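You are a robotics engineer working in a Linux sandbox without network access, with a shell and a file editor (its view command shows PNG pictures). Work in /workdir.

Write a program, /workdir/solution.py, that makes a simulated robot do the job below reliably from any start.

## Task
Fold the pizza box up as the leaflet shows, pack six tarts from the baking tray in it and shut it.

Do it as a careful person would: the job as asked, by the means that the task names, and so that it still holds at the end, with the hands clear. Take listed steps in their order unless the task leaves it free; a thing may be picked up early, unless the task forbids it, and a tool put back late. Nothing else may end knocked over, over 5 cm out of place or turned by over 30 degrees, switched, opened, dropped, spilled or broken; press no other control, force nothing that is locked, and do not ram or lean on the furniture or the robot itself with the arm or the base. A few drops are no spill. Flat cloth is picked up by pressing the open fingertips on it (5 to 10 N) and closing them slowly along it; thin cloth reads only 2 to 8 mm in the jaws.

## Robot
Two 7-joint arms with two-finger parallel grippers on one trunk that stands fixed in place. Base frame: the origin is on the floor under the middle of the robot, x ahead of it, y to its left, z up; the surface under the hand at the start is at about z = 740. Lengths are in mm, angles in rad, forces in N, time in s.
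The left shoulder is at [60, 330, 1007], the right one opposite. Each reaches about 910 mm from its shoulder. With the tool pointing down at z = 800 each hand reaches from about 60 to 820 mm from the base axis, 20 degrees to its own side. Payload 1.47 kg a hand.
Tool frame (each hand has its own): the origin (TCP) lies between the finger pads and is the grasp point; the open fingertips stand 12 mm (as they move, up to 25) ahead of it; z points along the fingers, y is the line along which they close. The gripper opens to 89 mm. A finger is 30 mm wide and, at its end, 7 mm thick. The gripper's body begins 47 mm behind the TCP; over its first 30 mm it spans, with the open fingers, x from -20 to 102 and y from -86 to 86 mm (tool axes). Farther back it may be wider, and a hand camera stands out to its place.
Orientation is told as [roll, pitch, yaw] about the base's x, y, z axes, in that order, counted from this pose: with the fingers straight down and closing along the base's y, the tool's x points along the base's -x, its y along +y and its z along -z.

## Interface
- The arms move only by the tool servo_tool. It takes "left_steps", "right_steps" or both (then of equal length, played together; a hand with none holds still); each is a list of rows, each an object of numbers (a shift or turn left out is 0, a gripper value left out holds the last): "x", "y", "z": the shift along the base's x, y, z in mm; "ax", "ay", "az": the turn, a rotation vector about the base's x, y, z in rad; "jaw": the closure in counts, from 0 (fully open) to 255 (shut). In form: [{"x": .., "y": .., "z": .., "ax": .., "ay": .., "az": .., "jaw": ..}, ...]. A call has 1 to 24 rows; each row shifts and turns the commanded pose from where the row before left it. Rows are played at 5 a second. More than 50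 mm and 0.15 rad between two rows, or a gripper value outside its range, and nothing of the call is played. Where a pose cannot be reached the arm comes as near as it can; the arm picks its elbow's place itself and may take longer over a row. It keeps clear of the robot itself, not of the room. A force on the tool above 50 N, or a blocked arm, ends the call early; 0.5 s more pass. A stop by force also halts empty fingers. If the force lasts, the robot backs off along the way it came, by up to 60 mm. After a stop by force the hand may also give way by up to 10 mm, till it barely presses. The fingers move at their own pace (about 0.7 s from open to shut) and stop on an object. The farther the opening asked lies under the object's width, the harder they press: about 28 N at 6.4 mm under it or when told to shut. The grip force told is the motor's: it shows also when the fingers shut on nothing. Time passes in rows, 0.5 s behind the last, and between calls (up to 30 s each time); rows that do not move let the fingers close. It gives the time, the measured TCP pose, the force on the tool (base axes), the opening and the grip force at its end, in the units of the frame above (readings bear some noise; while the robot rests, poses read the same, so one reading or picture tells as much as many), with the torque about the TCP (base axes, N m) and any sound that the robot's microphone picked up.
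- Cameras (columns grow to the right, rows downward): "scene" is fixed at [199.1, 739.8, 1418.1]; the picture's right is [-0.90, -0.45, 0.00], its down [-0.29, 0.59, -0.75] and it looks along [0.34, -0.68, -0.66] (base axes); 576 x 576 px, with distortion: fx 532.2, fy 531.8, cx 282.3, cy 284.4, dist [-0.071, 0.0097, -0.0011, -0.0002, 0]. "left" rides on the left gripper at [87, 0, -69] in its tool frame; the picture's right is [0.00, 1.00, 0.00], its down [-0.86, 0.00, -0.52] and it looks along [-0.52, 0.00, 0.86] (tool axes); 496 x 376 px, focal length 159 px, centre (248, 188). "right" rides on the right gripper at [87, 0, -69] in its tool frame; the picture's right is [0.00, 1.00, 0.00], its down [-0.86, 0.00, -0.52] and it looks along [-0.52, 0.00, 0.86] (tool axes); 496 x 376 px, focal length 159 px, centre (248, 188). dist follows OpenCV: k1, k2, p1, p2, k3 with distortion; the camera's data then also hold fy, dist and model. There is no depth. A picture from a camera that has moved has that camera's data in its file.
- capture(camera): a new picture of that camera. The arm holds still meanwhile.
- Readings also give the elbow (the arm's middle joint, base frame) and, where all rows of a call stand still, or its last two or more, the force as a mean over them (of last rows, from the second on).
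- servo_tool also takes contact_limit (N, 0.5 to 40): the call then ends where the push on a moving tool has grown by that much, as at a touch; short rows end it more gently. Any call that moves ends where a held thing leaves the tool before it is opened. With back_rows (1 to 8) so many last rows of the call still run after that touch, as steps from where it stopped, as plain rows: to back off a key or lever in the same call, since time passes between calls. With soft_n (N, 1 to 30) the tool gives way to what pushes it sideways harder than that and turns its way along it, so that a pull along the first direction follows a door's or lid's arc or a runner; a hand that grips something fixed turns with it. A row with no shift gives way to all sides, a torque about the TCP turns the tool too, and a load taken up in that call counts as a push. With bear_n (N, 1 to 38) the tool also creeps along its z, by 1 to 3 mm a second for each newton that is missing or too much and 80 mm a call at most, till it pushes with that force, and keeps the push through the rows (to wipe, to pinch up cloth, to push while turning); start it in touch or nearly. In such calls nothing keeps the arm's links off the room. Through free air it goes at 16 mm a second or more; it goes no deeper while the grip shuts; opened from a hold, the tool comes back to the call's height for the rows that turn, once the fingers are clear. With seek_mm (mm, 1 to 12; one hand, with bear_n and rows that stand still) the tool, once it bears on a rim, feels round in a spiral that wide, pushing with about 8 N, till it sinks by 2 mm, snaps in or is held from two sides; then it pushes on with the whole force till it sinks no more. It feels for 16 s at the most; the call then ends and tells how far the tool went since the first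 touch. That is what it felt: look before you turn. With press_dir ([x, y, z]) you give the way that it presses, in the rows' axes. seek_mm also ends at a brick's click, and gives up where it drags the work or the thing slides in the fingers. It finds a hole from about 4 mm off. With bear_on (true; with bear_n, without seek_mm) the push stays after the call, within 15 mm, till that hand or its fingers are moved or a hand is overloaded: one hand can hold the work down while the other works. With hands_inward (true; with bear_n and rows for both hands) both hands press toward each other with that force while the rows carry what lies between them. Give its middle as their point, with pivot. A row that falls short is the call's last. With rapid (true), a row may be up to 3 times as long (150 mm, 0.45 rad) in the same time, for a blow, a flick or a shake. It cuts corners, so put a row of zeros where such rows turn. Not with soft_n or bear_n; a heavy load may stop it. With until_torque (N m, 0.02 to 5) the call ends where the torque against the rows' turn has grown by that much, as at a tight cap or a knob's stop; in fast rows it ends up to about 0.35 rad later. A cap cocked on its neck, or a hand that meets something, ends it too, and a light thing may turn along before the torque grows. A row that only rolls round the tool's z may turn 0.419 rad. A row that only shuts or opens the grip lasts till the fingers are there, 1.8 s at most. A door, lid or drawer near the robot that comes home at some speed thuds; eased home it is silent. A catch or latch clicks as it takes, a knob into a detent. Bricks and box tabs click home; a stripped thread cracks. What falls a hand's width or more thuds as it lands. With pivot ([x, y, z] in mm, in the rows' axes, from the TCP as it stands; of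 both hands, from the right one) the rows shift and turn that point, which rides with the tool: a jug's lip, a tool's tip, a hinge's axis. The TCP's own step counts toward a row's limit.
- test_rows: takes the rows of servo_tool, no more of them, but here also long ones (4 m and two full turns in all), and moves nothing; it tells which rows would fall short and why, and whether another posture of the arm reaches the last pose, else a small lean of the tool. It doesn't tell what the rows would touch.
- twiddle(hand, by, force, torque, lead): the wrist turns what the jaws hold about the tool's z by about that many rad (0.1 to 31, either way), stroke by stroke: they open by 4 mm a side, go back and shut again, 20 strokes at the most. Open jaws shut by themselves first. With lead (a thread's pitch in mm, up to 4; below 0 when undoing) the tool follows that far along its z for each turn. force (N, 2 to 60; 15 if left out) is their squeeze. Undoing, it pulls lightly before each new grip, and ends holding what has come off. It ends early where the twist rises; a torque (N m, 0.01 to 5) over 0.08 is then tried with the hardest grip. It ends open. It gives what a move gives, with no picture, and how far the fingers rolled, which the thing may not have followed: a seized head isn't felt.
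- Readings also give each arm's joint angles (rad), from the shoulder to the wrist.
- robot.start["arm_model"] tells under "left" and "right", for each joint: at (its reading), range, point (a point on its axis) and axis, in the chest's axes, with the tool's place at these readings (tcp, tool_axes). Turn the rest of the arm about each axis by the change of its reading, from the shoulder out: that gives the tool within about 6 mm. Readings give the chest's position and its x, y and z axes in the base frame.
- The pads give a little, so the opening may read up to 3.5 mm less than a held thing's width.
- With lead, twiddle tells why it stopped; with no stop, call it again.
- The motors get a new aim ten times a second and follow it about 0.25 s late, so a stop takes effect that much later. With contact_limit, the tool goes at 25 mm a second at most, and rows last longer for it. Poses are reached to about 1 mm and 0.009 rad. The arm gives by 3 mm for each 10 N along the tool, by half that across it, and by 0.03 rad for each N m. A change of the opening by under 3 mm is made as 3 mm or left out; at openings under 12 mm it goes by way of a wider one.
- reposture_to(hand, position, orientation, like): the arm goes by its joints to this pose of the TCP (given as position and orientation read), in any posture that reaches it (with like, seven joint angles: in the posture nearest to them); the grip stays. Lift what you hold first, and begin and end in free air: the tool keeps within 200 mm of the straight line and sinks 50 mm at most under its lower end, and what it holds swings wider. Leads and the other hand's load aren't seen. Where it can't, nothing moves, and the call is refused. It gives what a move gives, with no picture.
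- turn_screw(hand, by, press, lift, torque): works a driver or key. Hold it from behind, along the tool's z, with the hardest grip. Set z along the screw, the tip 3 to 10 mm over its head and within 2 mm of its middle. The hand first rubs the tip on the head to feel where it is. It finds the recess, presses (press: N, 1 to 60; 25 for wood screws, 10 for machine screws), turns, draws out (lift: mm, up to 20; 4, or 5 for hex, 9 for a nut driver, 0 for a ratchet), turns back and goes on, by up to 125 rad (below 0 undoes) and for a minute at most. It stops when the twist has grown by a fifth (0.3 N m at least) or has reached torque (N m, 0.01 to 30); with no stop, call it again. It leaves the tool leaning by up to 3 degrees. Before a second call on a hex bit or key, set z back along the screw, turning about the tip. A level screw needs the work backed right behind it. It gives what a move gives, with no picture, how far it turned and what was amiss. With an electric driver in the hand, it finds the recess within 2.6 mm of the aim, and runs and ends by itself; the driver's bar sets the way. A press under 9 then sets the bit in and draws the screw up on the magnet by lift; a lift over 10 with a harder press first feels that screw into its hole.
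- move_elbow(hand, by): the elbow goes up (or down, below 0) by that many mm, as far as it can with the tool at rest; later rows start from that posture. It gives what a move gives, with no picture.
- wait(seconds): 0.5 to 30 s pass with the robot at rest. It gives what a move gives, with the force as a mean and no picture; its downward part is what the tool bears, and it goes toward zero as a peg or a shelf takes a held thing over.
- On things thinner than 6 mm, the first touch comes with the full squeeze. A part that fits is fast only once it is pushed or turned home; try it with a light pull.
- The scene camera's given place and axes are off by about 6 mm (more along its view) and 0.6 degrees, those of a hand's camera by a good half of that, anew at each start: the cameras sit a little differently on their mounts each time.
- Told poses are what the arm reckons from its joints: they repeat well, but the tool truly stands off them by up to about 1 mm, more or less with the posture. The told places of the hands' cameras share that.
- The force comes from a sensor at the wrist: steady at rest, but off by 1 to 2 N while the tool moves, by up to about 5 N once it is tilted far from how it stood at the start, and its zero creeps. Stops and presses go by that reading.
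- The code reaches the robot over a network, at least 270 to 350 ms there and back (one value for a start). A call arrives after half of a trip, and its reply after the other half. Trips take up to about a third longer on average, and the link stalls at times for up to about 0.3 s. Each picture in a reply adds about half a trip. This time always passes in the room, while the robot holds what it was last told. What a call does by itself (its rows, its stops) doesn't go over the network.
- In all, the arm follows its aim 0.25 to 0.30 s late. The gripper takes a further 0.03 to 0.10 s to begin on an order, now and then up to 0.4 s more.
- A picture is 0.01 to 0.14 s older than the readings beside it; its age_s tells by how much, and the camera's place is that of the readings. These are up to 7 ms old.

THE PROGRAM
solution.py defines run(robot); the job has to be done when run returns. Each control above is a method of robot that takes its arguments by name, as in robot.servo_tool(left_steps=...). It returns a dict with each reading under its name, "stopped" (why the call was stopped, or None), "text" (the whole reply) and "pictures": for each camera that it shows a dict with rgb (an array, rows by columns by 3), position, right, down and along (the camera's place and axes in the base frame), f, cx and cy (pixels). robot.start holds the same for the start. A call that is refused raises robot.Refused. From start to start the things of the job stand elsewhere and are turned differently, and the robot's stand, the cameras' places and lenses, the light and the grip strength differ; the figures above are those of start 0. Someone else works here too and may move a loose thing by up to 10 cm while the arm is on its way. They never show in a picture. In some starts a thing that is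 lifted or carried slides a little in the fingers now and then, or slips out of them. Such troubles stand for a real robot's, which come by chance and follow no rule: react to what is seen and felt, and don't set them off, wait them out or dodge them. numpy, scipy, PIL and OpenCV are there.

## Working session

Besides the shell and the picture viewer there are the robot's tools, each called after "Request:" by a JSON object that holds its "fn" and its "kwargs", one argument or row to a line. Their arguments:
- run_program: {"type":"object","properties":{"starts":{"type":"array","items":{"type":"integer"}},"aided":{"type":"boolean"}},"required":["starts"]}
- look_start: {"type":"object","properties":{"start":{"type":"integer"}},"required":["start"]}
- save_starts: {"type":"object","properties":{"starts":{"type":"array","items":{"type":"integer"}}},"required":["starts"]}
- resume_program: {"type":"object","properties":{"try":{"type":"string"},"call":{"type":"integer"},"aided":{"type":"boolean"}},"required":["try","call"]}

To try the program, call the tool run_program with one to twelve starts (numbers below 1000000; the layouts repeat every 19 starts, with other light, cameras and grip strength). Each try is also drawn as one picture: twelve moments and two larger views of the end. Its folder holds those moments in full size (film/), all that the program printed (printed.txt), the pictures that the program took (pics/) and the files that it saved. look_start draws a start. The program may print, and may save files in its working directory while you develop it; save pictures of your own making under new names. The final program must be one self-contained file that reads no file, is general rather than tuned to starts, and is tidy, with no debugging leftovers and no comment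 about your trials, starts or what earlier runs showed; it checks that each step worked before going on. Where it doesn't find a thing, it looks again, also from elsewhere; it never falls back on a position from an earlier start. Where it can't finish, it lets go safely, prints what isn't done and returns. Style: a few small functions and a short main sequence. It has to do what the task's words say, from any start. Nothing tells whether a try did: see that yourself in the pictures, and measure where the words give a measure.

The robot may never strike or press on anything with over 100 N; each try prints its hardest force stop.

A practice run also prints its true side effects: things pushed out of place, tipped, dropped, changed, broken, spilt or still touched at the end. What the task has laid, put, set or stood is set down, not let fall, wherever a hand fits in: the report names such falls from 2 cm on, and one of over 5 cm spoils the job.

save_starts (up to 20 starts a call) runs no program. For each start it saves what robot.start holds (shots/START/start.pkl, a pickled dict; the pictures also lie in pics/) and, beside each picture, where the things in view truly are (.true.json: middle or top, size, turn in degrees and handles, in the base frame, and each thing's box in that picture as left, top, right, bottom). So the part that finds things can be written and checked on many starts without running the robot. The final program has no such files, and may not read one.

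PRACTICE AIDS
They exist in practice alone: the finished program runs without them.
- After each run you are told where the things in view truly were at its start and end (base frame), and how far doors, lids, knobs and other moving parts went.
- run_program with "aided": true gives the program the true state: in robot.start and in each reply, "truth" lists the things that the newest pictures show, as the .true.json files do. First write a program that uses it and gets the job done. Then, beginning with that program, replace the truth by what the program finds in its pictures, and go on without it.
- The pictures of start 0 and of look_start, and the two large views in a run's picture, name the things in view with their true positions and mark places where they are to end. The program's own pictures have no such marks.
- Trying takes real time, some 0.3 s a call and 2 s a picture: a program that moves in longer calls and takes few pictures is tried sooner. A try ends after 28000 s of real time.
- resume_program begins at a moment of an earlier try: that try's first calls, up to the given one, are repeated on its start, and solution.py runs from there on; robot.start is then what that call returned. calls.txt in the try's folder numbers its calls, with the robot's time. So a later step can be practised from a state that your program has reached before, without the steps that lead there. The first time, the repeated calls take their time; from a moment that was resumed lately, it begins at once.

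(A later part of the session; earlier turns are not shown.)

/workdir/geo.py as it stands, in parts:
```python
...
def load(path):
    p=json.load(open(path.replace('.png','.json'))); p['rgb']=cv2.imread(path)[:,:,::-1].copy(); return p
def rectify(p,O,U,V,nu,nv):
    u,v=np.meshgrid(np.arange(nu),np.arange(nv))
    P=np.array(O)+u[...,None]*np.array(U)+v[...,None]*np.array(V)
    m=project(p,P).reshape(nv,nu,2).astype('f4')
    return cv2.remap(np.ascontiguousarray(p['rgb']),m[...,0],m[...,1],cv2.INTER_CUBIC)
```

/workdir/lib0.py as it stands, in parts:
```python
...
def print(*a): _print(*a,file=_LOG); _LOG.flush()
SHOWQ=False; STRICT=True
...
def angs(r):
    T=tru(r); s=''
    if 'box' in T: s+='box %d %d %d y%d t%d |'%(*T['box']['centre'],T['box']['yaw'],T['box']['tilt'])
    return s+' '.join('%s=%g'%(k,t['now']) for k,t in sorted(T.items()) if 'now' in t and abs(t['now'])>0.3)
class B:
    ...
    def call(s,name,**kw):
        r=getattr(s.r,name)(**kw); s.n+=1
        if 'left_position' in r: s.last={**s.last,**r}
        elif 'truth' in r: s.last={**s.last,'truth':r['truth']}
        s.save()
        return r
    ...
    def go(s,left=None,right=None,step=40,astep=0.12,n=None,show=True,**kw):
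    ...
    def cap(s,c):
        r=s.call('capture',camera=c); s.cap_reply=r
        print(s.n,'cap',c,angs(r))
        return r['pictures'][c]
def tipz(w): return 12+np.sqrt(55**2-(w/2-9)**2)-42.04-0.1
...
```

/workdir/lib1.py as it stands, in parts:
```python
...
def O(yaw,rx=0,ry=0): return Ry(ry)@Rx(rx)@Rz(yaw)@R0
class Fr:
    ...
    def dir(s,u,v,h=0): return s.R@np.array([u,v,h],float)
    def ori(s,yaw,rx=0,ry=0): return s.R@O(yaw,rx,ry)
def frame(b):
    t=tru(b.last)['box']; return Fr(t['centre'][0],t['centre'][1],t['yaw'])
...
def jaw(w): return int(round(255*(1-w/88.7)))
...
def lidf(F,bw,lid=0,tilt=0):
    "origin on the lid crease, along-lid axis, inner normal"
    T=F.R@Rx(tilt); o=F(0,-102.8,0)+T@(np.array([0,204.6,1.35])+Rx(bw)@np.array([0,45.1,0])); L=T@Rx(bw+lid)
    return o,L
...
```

View /workdir/tmp/a.png

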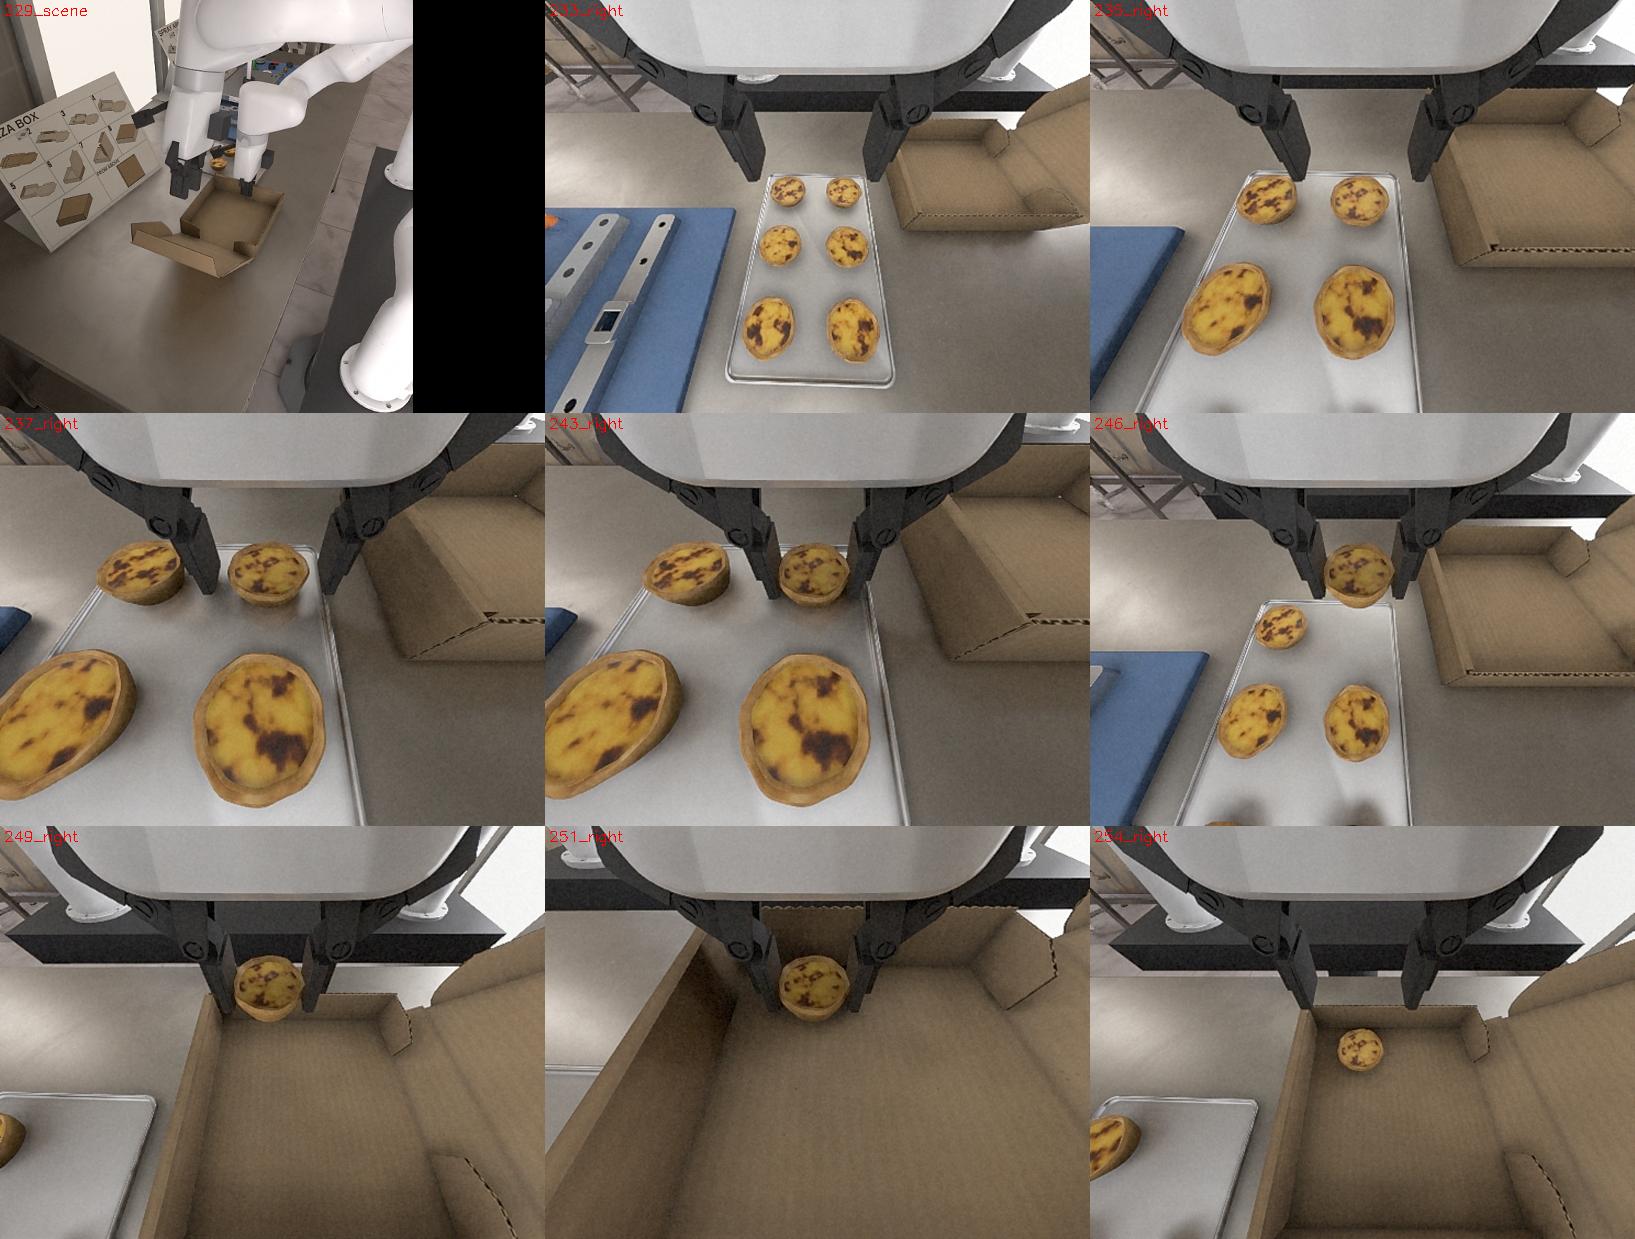

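```bash
cd /workdir && cat >> lib1.py <<'E'
def pack(b,F,p,u,v,h='right'):
    R=O(180); p=np.array([p[0],p[1],748+tipz(52)]); q=F(u,v,7+tipz(52))
    b.go(**{h:[(p+[0,0,90],R,jaw(70)),(p+[0,0,10],R),(p,R),(p,R,jaw(46)),(p,R),(p,R)]},step=30)
    b.go(**{h:[(p+[0,0,80],R),(q+[0,0,80],R),(q+[0,0,10],R),(q,R)]},step=30)
    b.go(**{h:[(q,R,jaw(60)),(q,R),(q,R),(q+[0,0,90],R)]},step=30)
def sq(F,bw,lid,su,uu,R,s=100,w=28,dv=0):
    o,L=lidf(F,bw,lid); P=o+L@[su*uu,s,w]+F.dir(0,dv)
    return (P-R@[-15,0,tipz(0)],R,255)
E
cat > exp/e23.py <<'E'
def run(robot):
    global SHOWQ; SHOWQ=True
    b=B(robot,(43,209)); F=frame(b)
    for p,u,v in (((491,-201),-55,40),((577,-120),0,-35),((575,-203),0,40),((661,-122),55,-35),((659,-205),55,40)): pack(b,F,p,u,v)
    b.cap('right')
    RL=F.ori(180,-25,12); RR=F.ori(0,45,-12)
    b.go(right=[(F(-60,-60,160),F.ori(90),255),(F(-150,60,160),RR)],left=[(F(100,300,300),RL,255),(F(150,200,200),RL)],astep=0.14)
    def both(bw,lid,uu): return dict(left=[sq(F,bw,lid,1,uu,RL)],right=[sq(F,bw,lid,-1,uu,RR)])
    b.go(**both(35,4,135)); b.cap('scene'); b.cap('left'); b.cap('right')
E
cat lib0.py lib1.py exp/e23.py > solution.py
```

```text
(no output)
```

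Request:
{"fn": "resume_program", "kwargs": {
  "try": "043_start0",
  "call": 209,
  "aided": true
}}

```text
start 0: the program ran to its end; ended at 485 s after 21 calls; force stops 0; side effects: none; picture: runs/044_start0/film.png
truly, at the start (base frame, mm): pizza box middle [590.0, 131.0, 741.0], turned 0.0 degrees; tart middle [659.0, -205.0, 754.0], turned 14.0 degrees; pizza box inside top [590.0, 132.0, 743.0], turned 0.0 degrees; tart middle [661.0, -122.0, 754.0], turned -43.0 degrees; tart middle [493.0, -118.0, 754.0], turned 89.0 degrees; tart middle [577.0, -120.0, 754.0], turned -157.0 degrees; tart middle [491.0, -201.0, 754.0], turned 146.0 degrees; tart middle [575.0, -203.0, 754.0], turned -100.0 degrees; pizza box left side middle [471.0, 130.0, 741.0], turned to 0.0 degrees (shut 90.0, open 0.0); baking tray middle [576.0, -162.0, 744.0], turned 89.0 degrees; pizza box left front ear middle [472.0, 3.0, 741.0], turned to -0.0 degrees (shut 90.0, open 0.0); pizza box left back ear middle [471.0, 254.0, 741.0], turned to 0.0 degrees (shut 90.0, open 0.0); rinse arm middle [655.0, -360.0, 762.0], turned 0.0 degrees; wash nozzle middle [545.0, -515.0, 764.0], turned -90.0 degrees; wash arm middle [655.0, -435.0, 764.0], turned 0.0 degrees; pizza box front wall middle [591.0, 6.0, 741.0], turned to -0.0 degrees (shut 90.0, open 0.0)
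truly, at the end (base frame, mm): pizza box middle [451.0, 64.0, 741.0], turned 0.0 degrees; tart middle [396.0, 29.0, 753.0], turned 89.0 degrees; pizza box inside top [451.0, 66.0, 743.0], turned 0.0 degrees; tart middle [397.0, 103.0, 753.0], turned 146.0 degrees; tart middle [452.0, 28.0, 753.0], turned -158.0 degrees; tart middle [452.0, 103.0, 753.0], turned -100.0 degrees; tart middle [507.0, 29.0, 753.0], turned -43.0 degrees; tart middle [506.0, 104.0, 753.0], turned 14.0 degrees; pizza box right lid wing middle [553.0, 272.0, 841.0], turned to 55.2 degrees (shut 90.0, open 0.0); pizza box left lid wing middle [349.0, 272.0, 841.0], turned to 54.8 degrees (shut 90.0, open 0.0); pizza box left back ear middle [380.0, 164.0, 764.0], turned to 88.1 degrees (shut 90.0, open 0.0); pizza box lid middle [451.0, 279.0, 827.0], turned to 4.2 degrees (shut 90.0, open 0.0); pizza box right back ear middle [522.0, 163.0, 764.0], turned to 87.8 degrees (shut 90.0, open 0.0); pizza box lid flap middle [451.0, 351.0, 906.0], turned to 61.2 degrees (shut 90.0, open 0.0); pizza box back wall middle [451.0, 185.0, 754.0], turned to 34.5 degrees (shut 90.0, open 0.0); pizza box left side middle [354.0, 65.0, 764.0], turned to 89.3 degrees (shut 90.0, open 0.0)
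truly, parts that move: pizza box left side turns from 90 (shut) to 0 (open) degrees: 0 at the start, 0 to 89.3 on the way, 89.3 at the end; pizza box left front ear turns from 90 (shut) to 0 (open) degrees: -0 at the start, -0 to -0 on the way, -0 at the end; pizza box left back ear turns from 90 (shut) to 0 (open) degrees: 0 at the start, 0 to 88.1 on the way, 88.1 at the end; pizza box front wall turns from 90 (shut) to 0 (open) degrees: -0 at the start, -0 to 89.5 on the way, 89.3 at the end; pizza box wall top turns from 90 (shut) to 0 (open) degrees: 90.9 at the start, 89.7 to 90.9 on the way, 89.7 at the end; pizza box inner wall turns from 90 (shut) to 0 (open) degrees: 89.7 at the start, 89.4 to 89.7 on the way, 89.4 at the end; pizza box right front ear turns from 90 (shut) to 0 (open) degrees: 89.6 at the start, 89.6 to 89.6 on the way, 89.6 at the end; pizza box lid flap turns from 90 (shut) to 0 (open) degrees: 61.2 at the start, 61.2 to 61.2 on the way, 61.2 at the end
```

```bash
cd /workdir && ./lg 'LB|RB|LF|RF|WT|IW|LS|RS'; ./mont - 3 1.1
```

```text
/workdir/runs/044_start0
210 r [ 491.8 -201.6  770.7] e [ 0.8 -0.6  0.5] F [-0.1 -0.3  1.2] w 46.8 q 1.2 0.5 -0.9 2.3 0.7 0.7 -0.2   box 451 64 741 y0 t0 |FL=61.2 FW=89.4 LW=54.8
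211 r [397.1 103.1 769.5] e [ 1.1 -0.9  0.3] F [ 0.1 -0.2 -0.7] w 46.8 q 1.6 0.7 -0.8 1.9 0.7 0.8 0.5   box 451 64 741 y0 t0 |BW=34.5 FW=89.4 LID=4.2 LW=54.8
212 r [397.  103.6 859.9] e [ 1.  -0.4  0.7] F [-0.1  0.   0.3] w 60.5 q 1.7 0.6 -0.9 1.8 0.5 1.0 0.5   box 451 64 741 y0 t0 |BW=34.5 FW=89.4 LID=4.2 LW=54.8
213 r [ 578.1 -121.   771.4] e [ 1.1 -1.   1.2] F [0.4 0.2 1.4] w 45.5 q 1.1 0.8 -0.8 1.8 0.7 0.9 -0.1   box 451 64 741 y0 t0 |FL=61.2 FW=89.4 LW=54.8
214 r [451.9  28.4 770.1] e [ 0.9 -0.6  0.9] F [-0.2 -0.5  0.6] w 45.2 q 1.5 0.7 -0.8 2.0 0.7 0.8 0.3   box 451 64 741 y0 t0 |BW=34.5 FL=61.2 FW=89.4
215 r [451.6  28.1 860.3] e [ 0.6 -0.9  1.1] F [-0.1 -0.3 -0.5] w 59.9 q 1.6 0.5 -1.0 1.9 0.5 1.0 0.4   box 451 64 741 y0 t0 |BW=34.5 FL=61.2 FW=89.4 LID=4.2
216 r [ 576.7 -203.7  771.4] e [ 1.7 -0.7  1.2] F [ 0.  -0.1  0.6] w 46.8 q 1.0 0.7 -0.8 1.9 0.7 0.8 -0.2   box 451 64 741 y0 t0 |FL=61.2 FW=89.4 LID=4.2 LW=54.8
217 r [452.7 103.5 769.9] e [ 1.7 -0.5  0.7] F [-0.1 -0.1  0.6] w 46.8 q 1.5 0.8 -0.8 1.7 0.7 0.9 0.4   box 451 64 741 y0 t0 |BW=34.5 FW=89.4 LID=4.2 RW=55.3
218 r [452.4 102.8 859.9] e [ 1.4 -1.2  0.7] F [-0.2 -0.1 -0.2] w 59.6 q 1.5 0.7 -0.9 1.7 0.6 1.1 0.5   box 451 64 741 y0 t0 |BW=34.5 FW=89.3 LID=4.2 RW=55.3
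219 r [ 662.5 -122.4  771.3] e [ 1.5 -0.4  1.1] F [-0.2 -0.4  0.4] w 46.4 q 0.9 1.0 -0.8 1.4 0.7 1.0 -0.1   box 451 64 741 y0 t0 |FL=61.2 FW=89.3 LW=54.8
220 r [508.2  28.5 770.3] e [ 2.2 -0.5  1.1] F [ 0.2 -0.4 -0.1] w 46.4 q 1.3 0.8 -0.8 1.8 0.7 0.9 0.2   box 451 64 741 y0 t0 |BW=34.5 FL=61.2 FW=89.3
221 r [507.1  28.7 859.9] e [ 1.1 -0.3  0.7] F [-0.1 -0.2 -0.4] w 59.9 q 1.4 0.7 -0.9 1.7 0.6 1.1 0.3   box 451 64 741 y0 t0 |BW=34.5 FL=61.2 FW=89.3
222 r [ 660.2 -204.9  771.9] e [1.2 0.1 1.7] F [-0.4 -0.4  0.5] w 46.4 q 0.8 0.9 -0.8 1.6 0.7 1.0 -0.2   box 451 64 741 y0 t0 |FL=61.2 FW=89.3 LID=4.2 LW=54.8
223 r [506.8 104.3 770.6] e [0.8 0.3 1.4] F [0.  0.1 0.3] w 46.4 q 1.3 0.9 -0.8 1.5 0.7 1.0 0.4   box 451 64 741 y0 t0 |BW=34.5 FW=89.3 LID=4.2 RW=55.2
224 r [506.4 104.3 860. ] e [0.4 0.3 0.8] F [-0.4  0.2 -0.4] w 59.9 q 1.4 0.8 -0.8 1.5 0.6 1.2 0.4   box 451 64 741 y0 t0 |BW=34.5 FW=89.3 LID=4.2 RW=55.2
225 cap right box 451 64 741 y0 t0 |BW=34.5 FW=89.3 RW=55.2
226 l [602.3 262.7 940.2] e [ 1.3 -1.3  0.2] F [ 0.3 -0.4  0.4] w 0.0 q -0.0 0.5 -0.1 1.5 0.5 1.4 -0.2   box 451 64 741 y0 t0 |BW=34.5 FL=61.2 LID=4.2 LW=54.8 RW=55.2
226 r [301.8 124.7 900.6] e [0.8 0.7 0.6] F [ 0.  -1.   0.8] w 0.0 q 2.6 0.5 -1.6 2.4 1.9 0.6 2.6   box 451 64 741 y0 t0 |BW=34.5 FL=61.2 LID=4.2 LW=54.8 RW=55.2
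227 l [606.7 272.5 870.3] e [ 1.5 -0.5  0.1] F [ 0.4 -0.1  0.2] w 0.0 q -0.0 0.5 -0.1 1.6 0.5 1.3 -0.2   box 451 64 741 y0 t0 |BW=34.5 FL=61.2 LID=4.2 LW=54.8 RW=55.2
227 r [299.4 246.4 866.4] e [1.6 0.6 0.9] F [ 0.  -0.6  0.7] w 0.0 q 2.2 0.8 -1.2 2.1 2.0 0.7 2.8   box 451 64 741 y0 t0 |BW=34.5 FL=61.2 LID=4.2 LW=54.8 RW=55.2
228 cap scene box 451 64 741 y0 t0 |BW=34.5 FL=61.2 LID=4.2 LW=54.8 RW=55.2
229 cap left box 451 64 741 y0 t0 |BW=34.5 FL=61.2 LID=4.2 LW=54.8 RW=55.2
230 cap right box 451 64 741 y0 t0 |BW=34.5 FL=61.2 LID=4.2 LW=54.8 RW=55.2
```

View /workdir/tmp/a.png

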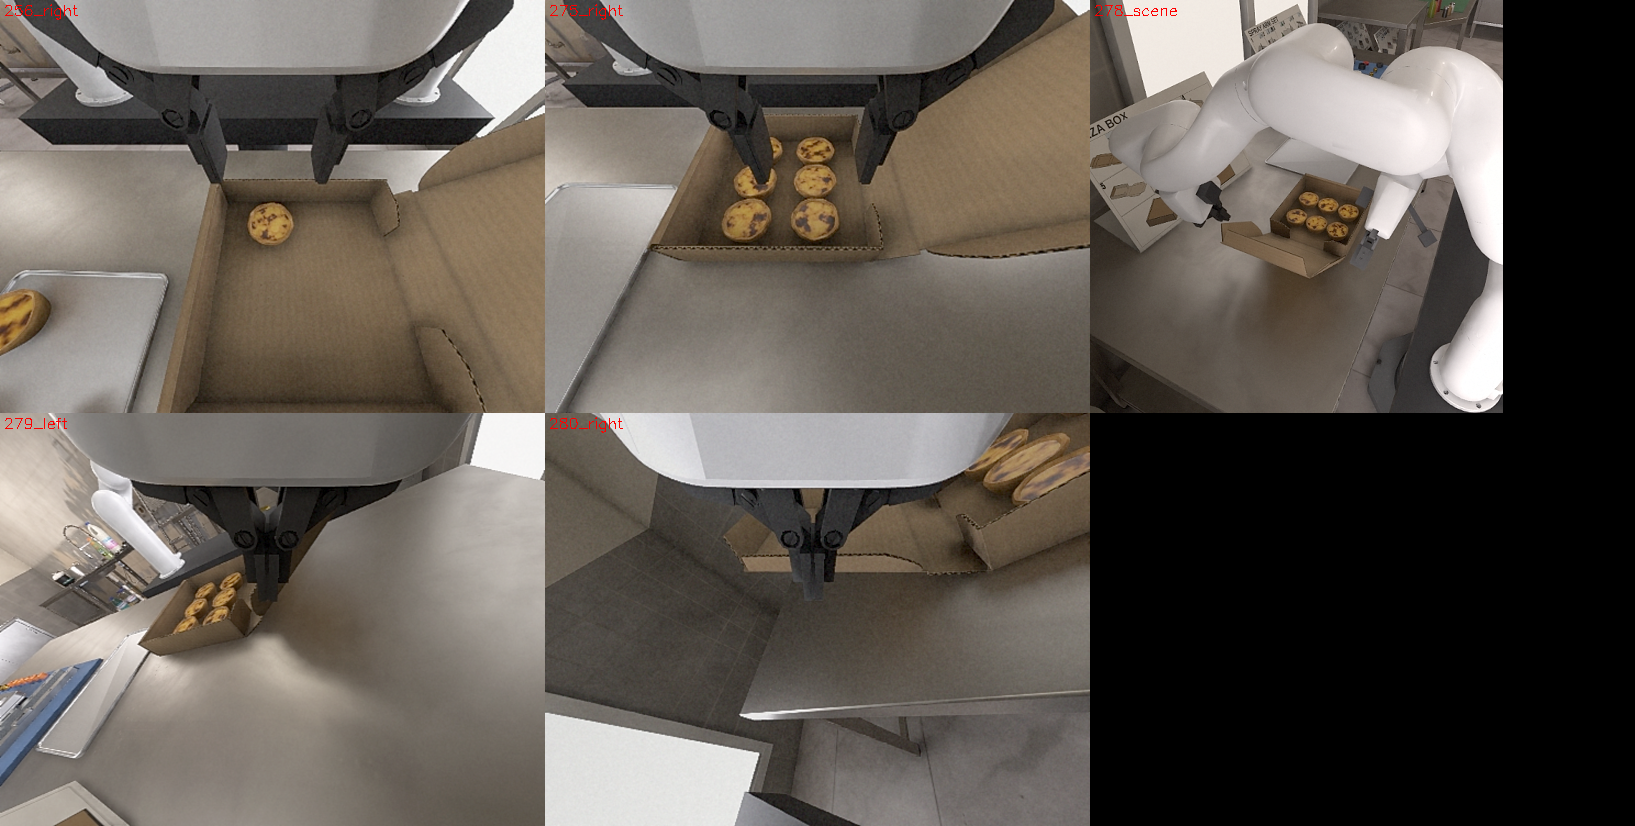

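```bash
cd /workdir && cat > exp/e24.py <<'E'
def run(robot):
    global SHOWQ; SHOWQ=True
    b=B(robot,(44,230)); F=frame(b)
    RL=F.ori(180,-25,12); RR=F.ori(0,45,-12)
    def both(bw,lid,uu): return dict(left=[sq(F,bw,lid,1,uu,RL)],right=[sq(F,bw,lid,-1,uu,RR)])
    for uu in (112,104,96,90): b.go(**both(35,4,uu),n=2)
    b.cap('scene')
    for bw,lid in ((45,7),(60,11),(75,15),(88,19),(90,30),(90,40),(90,50),(90,58),(90,65)):
        b.go(**both(bw,lid,90),n=3)
    b.cap('scene'); b.cap('left'); b.cap('right')
    for uu in (94,98,104): b.go(**both(90,65,uu),n=2)
    r=b.call('wait',seconds=5); print(angs(r))
    b.cap('scene'); b.cap('left')
E
cat lib0.py lib1.py exp/e24.py > solution.py
```

```text
(no output)
```

Request:
{"fn": "resume_program", "kwargs": {
  "try": "044_start0",
  "call": 230,
  "aided": true
}}

```text
start 0: the program ran to its end; ended at 516 s after 23 calls; force stops 0; side effects: none; picture: runs/045_start0/film.png
truly, at the start (base frame, mm): pizza box middle [590.0, 131.0, 741.0], turned 0.0 degrees; tart middle [659.0, -205.0, 754.0], turned 14.0 degrees; pizza box inside top [590.0, 132.0, 743.0], turned 0.0 degrees; tart middle [661.0, -122.0, 754.0], turned -43.0 degrees; tart middle [493.0, -118.0, 754.0], turned 89.0 degrees; tart middle [577.0, -120.0, 754.0], turned -157.0 degrees; tart middle [491.0, -201.0, 754.0], turned 146.0 degrees; tart middle [575.0, -203.0, 754.0], turned -100.0 degrees; pizza box left side middle [471.0, 130.0, 741.0], turned to 0.0 degrees (shut 90.0, open 0.0); baking tray middle [576.0, -162.0, 744.0], turned 89.0 degrees; pizza box left front ear middle [472.0, 3.0, 741.0], turned to -0.0 degrees (shut 90.0, open 0.0); pizza box left back ear middle [471.0, 254.0, 741.0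], turned to 0.0 degrees (shut 90.0, open 0.0); rinse arm middle [655.0, -360.0, 762.0], turned 0.0 degrees; wash nozzle middle [545.0, -515.0, 764.0], turned -90.0 degrees; wash arm middle [655.0, -435.0, 764.0], turned 0.0 degrees; pizza box front wall middle [591.0, 6.0, 741.0], turned to -0.0 degrees (shut 90.0, open 0.0)
truly, at the end (base frame, mm): pizza box middle [438.0, 61.0, 741.0], turned 2.0 degrees; tart middle [385.0, 25.0, 753.0], turned 91.0 degrees; pizza box inside top [438.0, 63.0, 743.0], turned 2.0 degrees; tart middle [383.0, 98.0, 753.0], turned 148.0 degrees; tart middle [441.0, 25.0, 753.0], turned -155.0 degrees; tart middle [438.0, 100.0, 753.0], turned -98.0 degrees; tart middle [495.0, 27.0, 753.0], turned -42.0 degrees; tart middle [493.0, 102.0, 753.0], turned 15.0 degrees; pizza box left side middle [341.0, 58.0, 764.0], turned to 89.2 degrees (shut 90.0, open 0.0); pizza box right side middle [535.0, 65.0, 764.0], turned to 89.2 degrees (shut 90.0, open 0.0); pizza box right back ear middle [506.0, 163.0, 764.0], turned to 87.7 degrees (shut 90.0, open 0.0); pizza box left back ear middle [363.0, 158.0, 764.0], turned to 88.1 degrees (shut 90.0, open 0.0); pizza box wall top middle [442.0, -37.0, 787.0], turned to 89.7 degrees (shut 90.0, open 0.0); pizza box inner wall middle [441.0, -33.0, 764.0], turned to 89.4 degrees (shut 90.0, open 0.0); pizza box front wall middle [442.0, -40.0, 764.0], turned to 89.3 degrees (shut 90.0, open 0.0); pizza box back wall middle [434.0, 182.0, 754.0], turned to 32.2 degrees (shut 90.0, open 0.0)
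truly, parts that move: pizza box left side turns from 90 (shut) to 0 (open) degrees: 0 at the start, 0 to 89.3 on the way, 89.2 at the end; pizza box left front ear turns from 90 (shut) to 0 (open) degrees: -0 at the start, -0 to -0 on the way, -0 at the end; pizza box left back ear turns from 90 (shut) to 0 (open) degrees: 0 at the start, 0 to 88.1 on the way, 88.1 at the end; pizza box front wall turns from 90 (shut) to 0 (open) degrees: -0 at the start, -0 to 89.4 on the way, 89.3 at the end; pizza box wall top turns from 90 (shut) to 0 (open) degrees: 89.7 at the start, 89.7 to 89.7 on the way, 89.7 at the end; pizza box inner wall turns from 90 (shut) to 0 (open) degrees: 89.4 at the start, 89.4 to 89.4 on the way, 89.4 at the end; pizza box right side turns from 90 (shut) to 0 (open) degrees: 89.3 at the start, 89.2 to 89.3 on the way, 89.2 at the end; pizza box back wall turns from 90 (shut) to 0 (open) degrees: 34.5 at the start, 31.4 to 34.5 on the way, 32.2 at the end
```

```bash
cd /workdir && ./lg 'LF|RF|WT|IW|LS|RS|FW'; ./mont - 3 1.1
```

```text
/workdir/runs/045_start0
231 l [583.4 272.5 870.7] e [ 1.2 -0.5  0.5] F [1.3 0.1 0.2] w 0.0 q -0.0 0.5 -0.1 1.7 0.5 1.2 -0.3   box 451 64 741 y0 t0 |BW=34.1 FL=61.2 LB=88.1 LID=4.2 LW=57.2 RB=87.8 RW=60
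231 r [320.7 247.2 866.1] e [-0.1  1.4  0.6] F [-1.5 -0.7  0.9] w 0.0 q 2.2 0.8 -1.2 2.0 2.0 0.7 2.8   box 451 64 741 y0 t0 |BW=34.1 FL=61.2 LB=88.1 LID=4.2 LW=57.2 RB=87.8 RW=60
232 l [576.3 272.4 870.4] e [ 2.1 -0.6  0.2] F [2.2 0.2 0.8] w 0.0 q -0.0 0.4 -0.1 1.8 0.5 1.2 -0.3   box 451 64 741 y0 t0 |BW=32.6 FL=61.2 LB=88.1 LID=4.2 LW=71.8 RB=87.8 RW=72.2
232 r [329.3 246.6 867.1] e [0.5 0.8 1.6] F [-2.6 -0.7  0.5] w 0.0 q 2.2 0.8 -1.2 2.0 2.0 0.7 2.8   box 451 64 741 y0 t0 |BW=32.6 FL=61.2 LB=88.1 LID=4.2 LW=71.8 RB=87.8 RW=72.2
233 l [568.1 272.2 870.4] e [ 1.9 -0.8  0.2] F [ 1.5  0.2 -0.6] w 0.0 q -0.0 0.4 -0.1 1.8 0.5 1.2 -0.3   box 445 62 742 y0 t0 |BW=31.4 FL=61.1 LB=88.1 LID=4 LW=60.5 RB=87.7 RW=74.5
233 r [337.5 246.4 866.6] e [0.7 0.6 1.1] F [-1.  -1.2  1.4] w 0.0 q 2.1 0.8 -1.2 2.0 2.0 0.7 2.8   box 445 62 742 y0 t0 |BW=31.4 FL=61.1 LB=88.1 LID=4 LW=60.5 RB=87.7 RW=74.5
234 l [561.5 272.7 870.3] e [ 1.3 -0.3  0.1] F [ 0.5 -0.4 -0.1] w 0.0 q -0.0 0.4 -0.1 1.8 0.5 1.2 -0.3   box 438 61 741 y2 t0 |BW=32.3 FL=61.1 LB=88.1 LID=3.9 LW=56.9 RB=87.7 RW=61.9
234 r [343.7 246.4 866.6] e [0.9 0.6 1.1] F [-0.1 -0.7  0.9] w 0.0 q 2.1 0.8 -1.2 2.0 2.0 0.7 2.8   box 438 61 741 y2 t0 |BW=32.3 FL=61.1 LB=88.1 LID=3.9 LW=56.9 RB=87.7 RW=61.9
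235 cap scene box 438 61 741 y2 t0 |BW=32.2 FL=61.1 LB=88.1 LID=3.9 LW=56.9 RB=87.7 RW=61.8
236 l [560.6 246.9 887.6] e [ 0.4 -0.5  0.1] F [ 0.  -0.1  0.2] w 0.0 q 0.0 0.4 -0.1 1.8 0.5 1.2 -0.2   box 438 61 741 y2 t0 |BW=32.2 FL=61.1 LB=88.1 LID=3.9 LW=56.9 RB=87.7 RW=57.1
236 r [344.2 220.5 884.4] e [1.4 0.4 1.6] F [-0.2 -0.8  0.4] w 0.0 q 2.2 0.8 -1.2 2.1 1.9 0.7 2.8   box 438 61 741 y2 t0 |BW=32.2 FL=61.1 LB=88.1 LID=3.9 LW=56.9 RB=87.7 RW=57.1
237 l [561.1 204.3 902.4] e [ 0.9 -0.3  0.1] F [-0.1 -0.1 -0.1] w 0.0 q 0.1 0.3 -0.0 1.8 0.5 1.2 -0.1   box 438 61 741 y2 t0 |BW=32.2 FL=61.1 LB=88.1 LID=3.9 LW=56.9 RB=87.7 RW=57.1
237 r [344.  178.  898.4] e [1.2 0.6 0.8] F [-0.1 -0.9  0.9] w 0.0 q 2.3 0.7 -1.4 2.2 1.9 0.7 2.7   box 438 61 741 y2 t0 |BW=32.2 FL=61.1 LB=88.1 LID=3.9 LW=56.9 RB=87.7 RW=57.1
238 l [560.9 159.1 903.8] e [ 0.7 -0.6  0.6] F [ 0.4 -0.2  0.2] w 0.0 q 0.1 0.4 0.0 1.8 0.5 1.2 -0.1   box 438 61 741 y2 t0 |BW=32.2 LB=88.1 LID=3.9 LW=56.9 RB=87.7 RW=57.1
238 r [343.3 133.2 899.3] e [0.5 0.8 0.8] F [-0.2 -0.1  0.8] w 0.0 q 2.4 0.6 -1.5 2.3 1.9 0.7 2.6   box 438 61 741 y2 t0 |BW=32.2 LB=88.1 LID=3.9 LW=56.9 RB=87.7 RW=57.1
239 l [560.9 121.1 891.7] e [ 0.7 -0.5 -0.4] F [0.  0.  0.4] w 0.0 q 0.2 0.4 0.0 1.8 0.5 1.1 -0.0   box 438 61 741 y2 t0 |BW=32.2 LB=88.1 LW=56.9 RB=87.7 RW=57.1
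239 r [343.   95.3 888.1] e [0.2 1.  0.7] F [-0.2 -0.6  0.9] w 0.0 q 2.5 0.5 -1.6 2.4 1.9 0.8 2.5   box 438 61 741 y2 t0 |BW=32.2 LB=88.1 LW=56.9 RB=87.7 RW=57.1
240 l [560.7 101.  878. ] e [ 0.5 -0.7  0.7] F [ 0.  -0.3  0.4] w 0.0 q 0.2 0.4 0.1 1.8 0.5 1.1 0.0   box 438 61 741 y2 t0 |BW=32.2 LB=88.1 LW=56.9 RB=87.7 RW=57.1
240 r [343.5  75.3 873.4] e [0.7 0.8 0.8] F [-0.4 -0.6  0.6] w 0.0 q 2.4 0.5 -1.6 2.5 1.9 0.8 2.5   box 438 61 741 y2 t0 |BW=32.2 LB=88.1 LW=56.9 RB=87.7 RW=57.1
241 l [560.7  89.8 863.5] e [ 0.5 -0.5  0.2] F [-0.1 -0.1  0.1] w 0.0 q 0.2 0.5 0.1 1.8 0.5 1.0 0.0   box 438 61 741 y2 t0 |BW=32.2 LB=88.1 LW=56.9 RB=87.7 RW=57.1
241 r [343.4  63.9 859.3] e [0.6 0.9 0.7] F [-0.3 -0.6  0.6] w 0.0 q 2.4 0.5 -1.6 2.5 2.0 0.8 2.4   box 438 61 741 y2 t0 |BW=32.2 LB=88.1 LW=56.9 RB=87.7 RW=57.1
242 l [561.3  80.5 847.3] e [ 1.1 -0.9 -0.2] F [0.2 0.  0.4] w 0.0 q 0.2 0.5 0.1 1.8 0.6 1.0 0.0   box 438 61 741 y2 t0 |BW=32.2 LB=88.1 LW=56.9 RB=87.7 RW=57.1
242 r [343.2  55.1 844. ] e [0.4 1.  1.2] F [-0.3 -0.6  0.8] w 0.0 q 2.3 0.5 -1.5 2.5 2.0 0.8 2.3   box 438 61 741 y2 t0 |BW=32.2 LB=88.1 LW=56.9 RB=87.7 RW=57.1
243 l [560.8  75.6 834.5] e [ 0.6 -0.8  0.5] F [ 0.  -0.2  0.3] w 0.0 q 0.2 0.5 0.1 1.8 0.6 1.0 -0.0   box 438 61 741 y2 t0 |BW=32.2 LB=88.1 LW=56.9 RB=87.7 RW=57.1
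243 r [343.2  49.6 829.8] e [0.4 0.5 0.5] F [-0.4 -0.3  0.8] w 0.0 q 2.3 0.6 -1.4 2.6 2.1 0.9 2.3   box 438 61 741 y2 t0 |BW=32.2 LB=88.1 LW=56.9 RB=87.7 RW=57.1
244 l [560.5  72.4 821.9] e [ 0.3 -1.1  0.3] F [ 0.1 -0.1  0.1] w 0.0 q 0.2 0.5 0.1 1.8 0.6 1.0 -0.0   box 438 61 741 y2 t0 |BW=32.2 LB=88.1 LW=56.9 RB=87.7 RW=57.1
244 r [344.2  47.1 817.6] e [1.4 0.8 0.7] F [-0.4 -0.6  0.9] w 0.0 q 2.2 0.6 -1.4 2.6 2.1 0.9 2.3   box 438 61 741 y2 t0 |BW=32.2 LB=88.1 LW=56.9 RB=87.7 RW=57.1
245 cap scene box 438 61 741 y2 t0 |BW=32.2 LB=88.1 RB=87.7 RW=57.1
246 cap left box 438 61 741 y2 t0 |BW=32.2 LB=88.1 RB=87.7
247 cap right box 438 61 741 y2 t0 |BW=32.2 LB=88.1 RB=87.7
248 l [565.   73.3 822.1] e [ 0.8 -0.2  0.5] F [ 0.  -0.2  0.4] w 0.0 q 0.2 0.5 0.1 1.8 0.6 1.0 -0.0   box 438 61 741 y2 t0 |BW=32.2 LB=88.1 RB=87.7
248 r [339.7  47.  818.1] e [0.9 0.7 1.2] F [-0.5 -0.8  0.7] w 0.0 q 2.3 0.6 -1.4 2.6 2.1 0.9 2.3   box 438 61 741 y2 t0 |BW=32.2 LB=88.1 RB=87.7
249 l [568.7  73.  820.8] e [ 0.5 -0.5 -0.8] F [0.2 0.  0.1] w 0.0 q 0.2 0.6 0.1 1.8 0.6 1.0 -0.0   box 438 61 741 y2 t0 |BW=32.2 LB=88.1 RB=87.7
249 r [336.   46.9 818.1] e [1.2 0.6 1.2] F [-0.2 -0.7  0.5] w 0.0 q 2.3 0.6 -1.4 2.6 2.1 0.9 2.3   box 438 61 741 y2 t0 |BW=32.2 LB=88.1 RB=87.7
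250 l [574.5  73.1 821.3] e [ 0.3 -0.4 -0.3] F [ 0.4 -0.2  0.2] w 0.0 q 0.2 0.6 0.1 1.7 0.6 1.0 -0.0   box 438 61 741 y2 t0 |BW=32.2 LB=88.1 RB=87.7
250 r [329.6  47.  817.7] e [0.8 0.7 0.8] F [-0.4 -0.4  0.6] w 0.0 q 2.3 0.6 -1.4 2.6 2.1 0.8 2.3   box 438 61 741 y2 t0 |BW=32.2 LB=88.1 RB=87.7
box 438 61 741 y2 t0 |BW=32.2 LB=88.1 RB=87.7
252 cap scene box 438 61 741 y2 t0 |BW=32.2 LB=88.1 RB=87.7
253 cap left box 438 61 741 y2 t0 |BW=32.2 LB=88.1 RB=87.7
```

View /workdir/tmp/a.png

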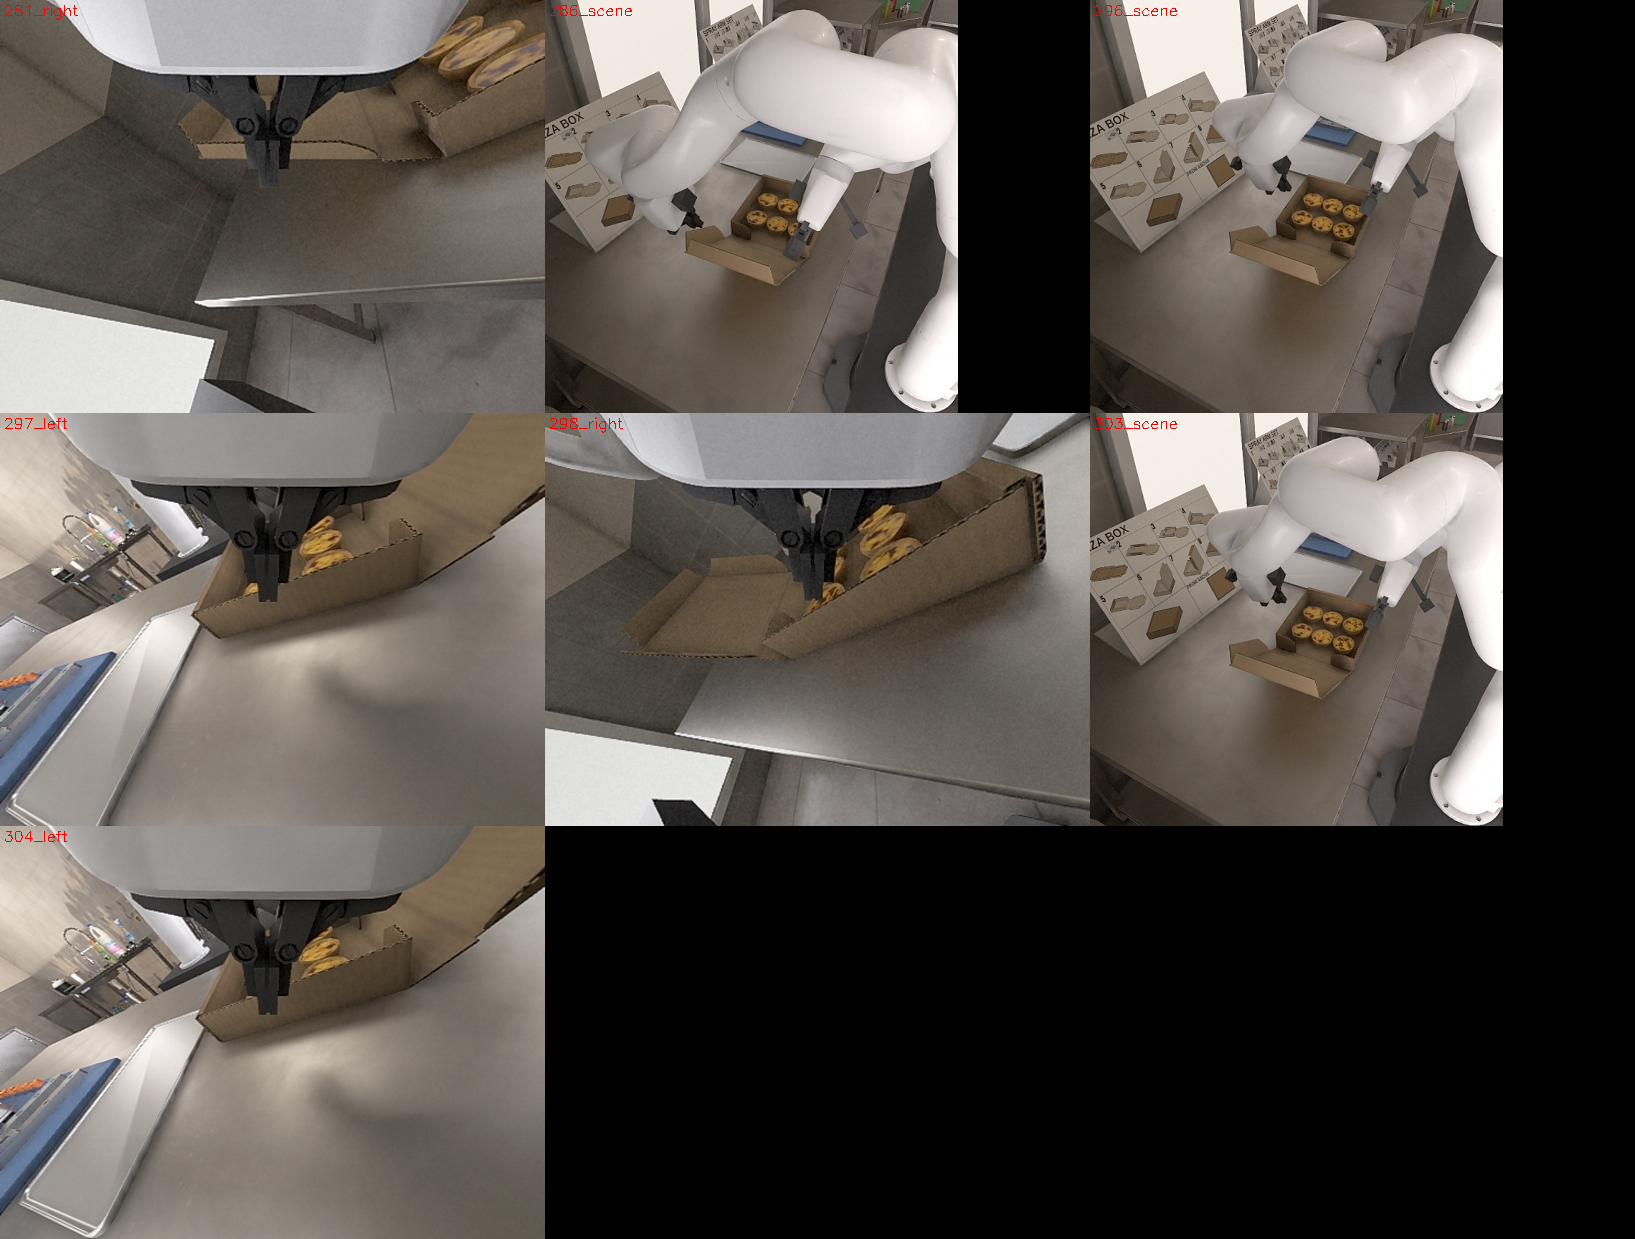

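```bash
cd /workdir && python3 - <<'E'
import numpy as np,cv2,geo
p=geo.load('runs/044_start0/pics/279_left.png')
q=dict(p); q.update(position=[87,0,-69],right=[0,1,0],down=[-0.857,0,-0.515],along=[-0.515,0,0.857])
ims=[]
for x in (15,10):
    im=geo.rectify(q,[x,-70,-70],[0,0.2,0],[0,0,0.2],700,520)[:,:,::-1].copy()
    im=(255*(im/255.)**0.5).astype('u1')
    for z in range(-70,35,10): cv2.line(im,(0,(z+70)*5),(699,(z+70)*5),(0,255,0),1); cv2.putText(im,str(z),(2,(z+70)*5-2),0,0.4,(0,0,255))
    for y in range(-70,70,10): cv2.line(im,((y+70)*5,0),((y+70)*5,519),(0,255,0),1); cv2.putText(im,str(y),((y+70)*5,515),0,0.4,(0,0,255))
    ims.append(im)
cv2.imwrite('tmp/a.png',np.hstack(ims))
E
```

```text
(no output)
```

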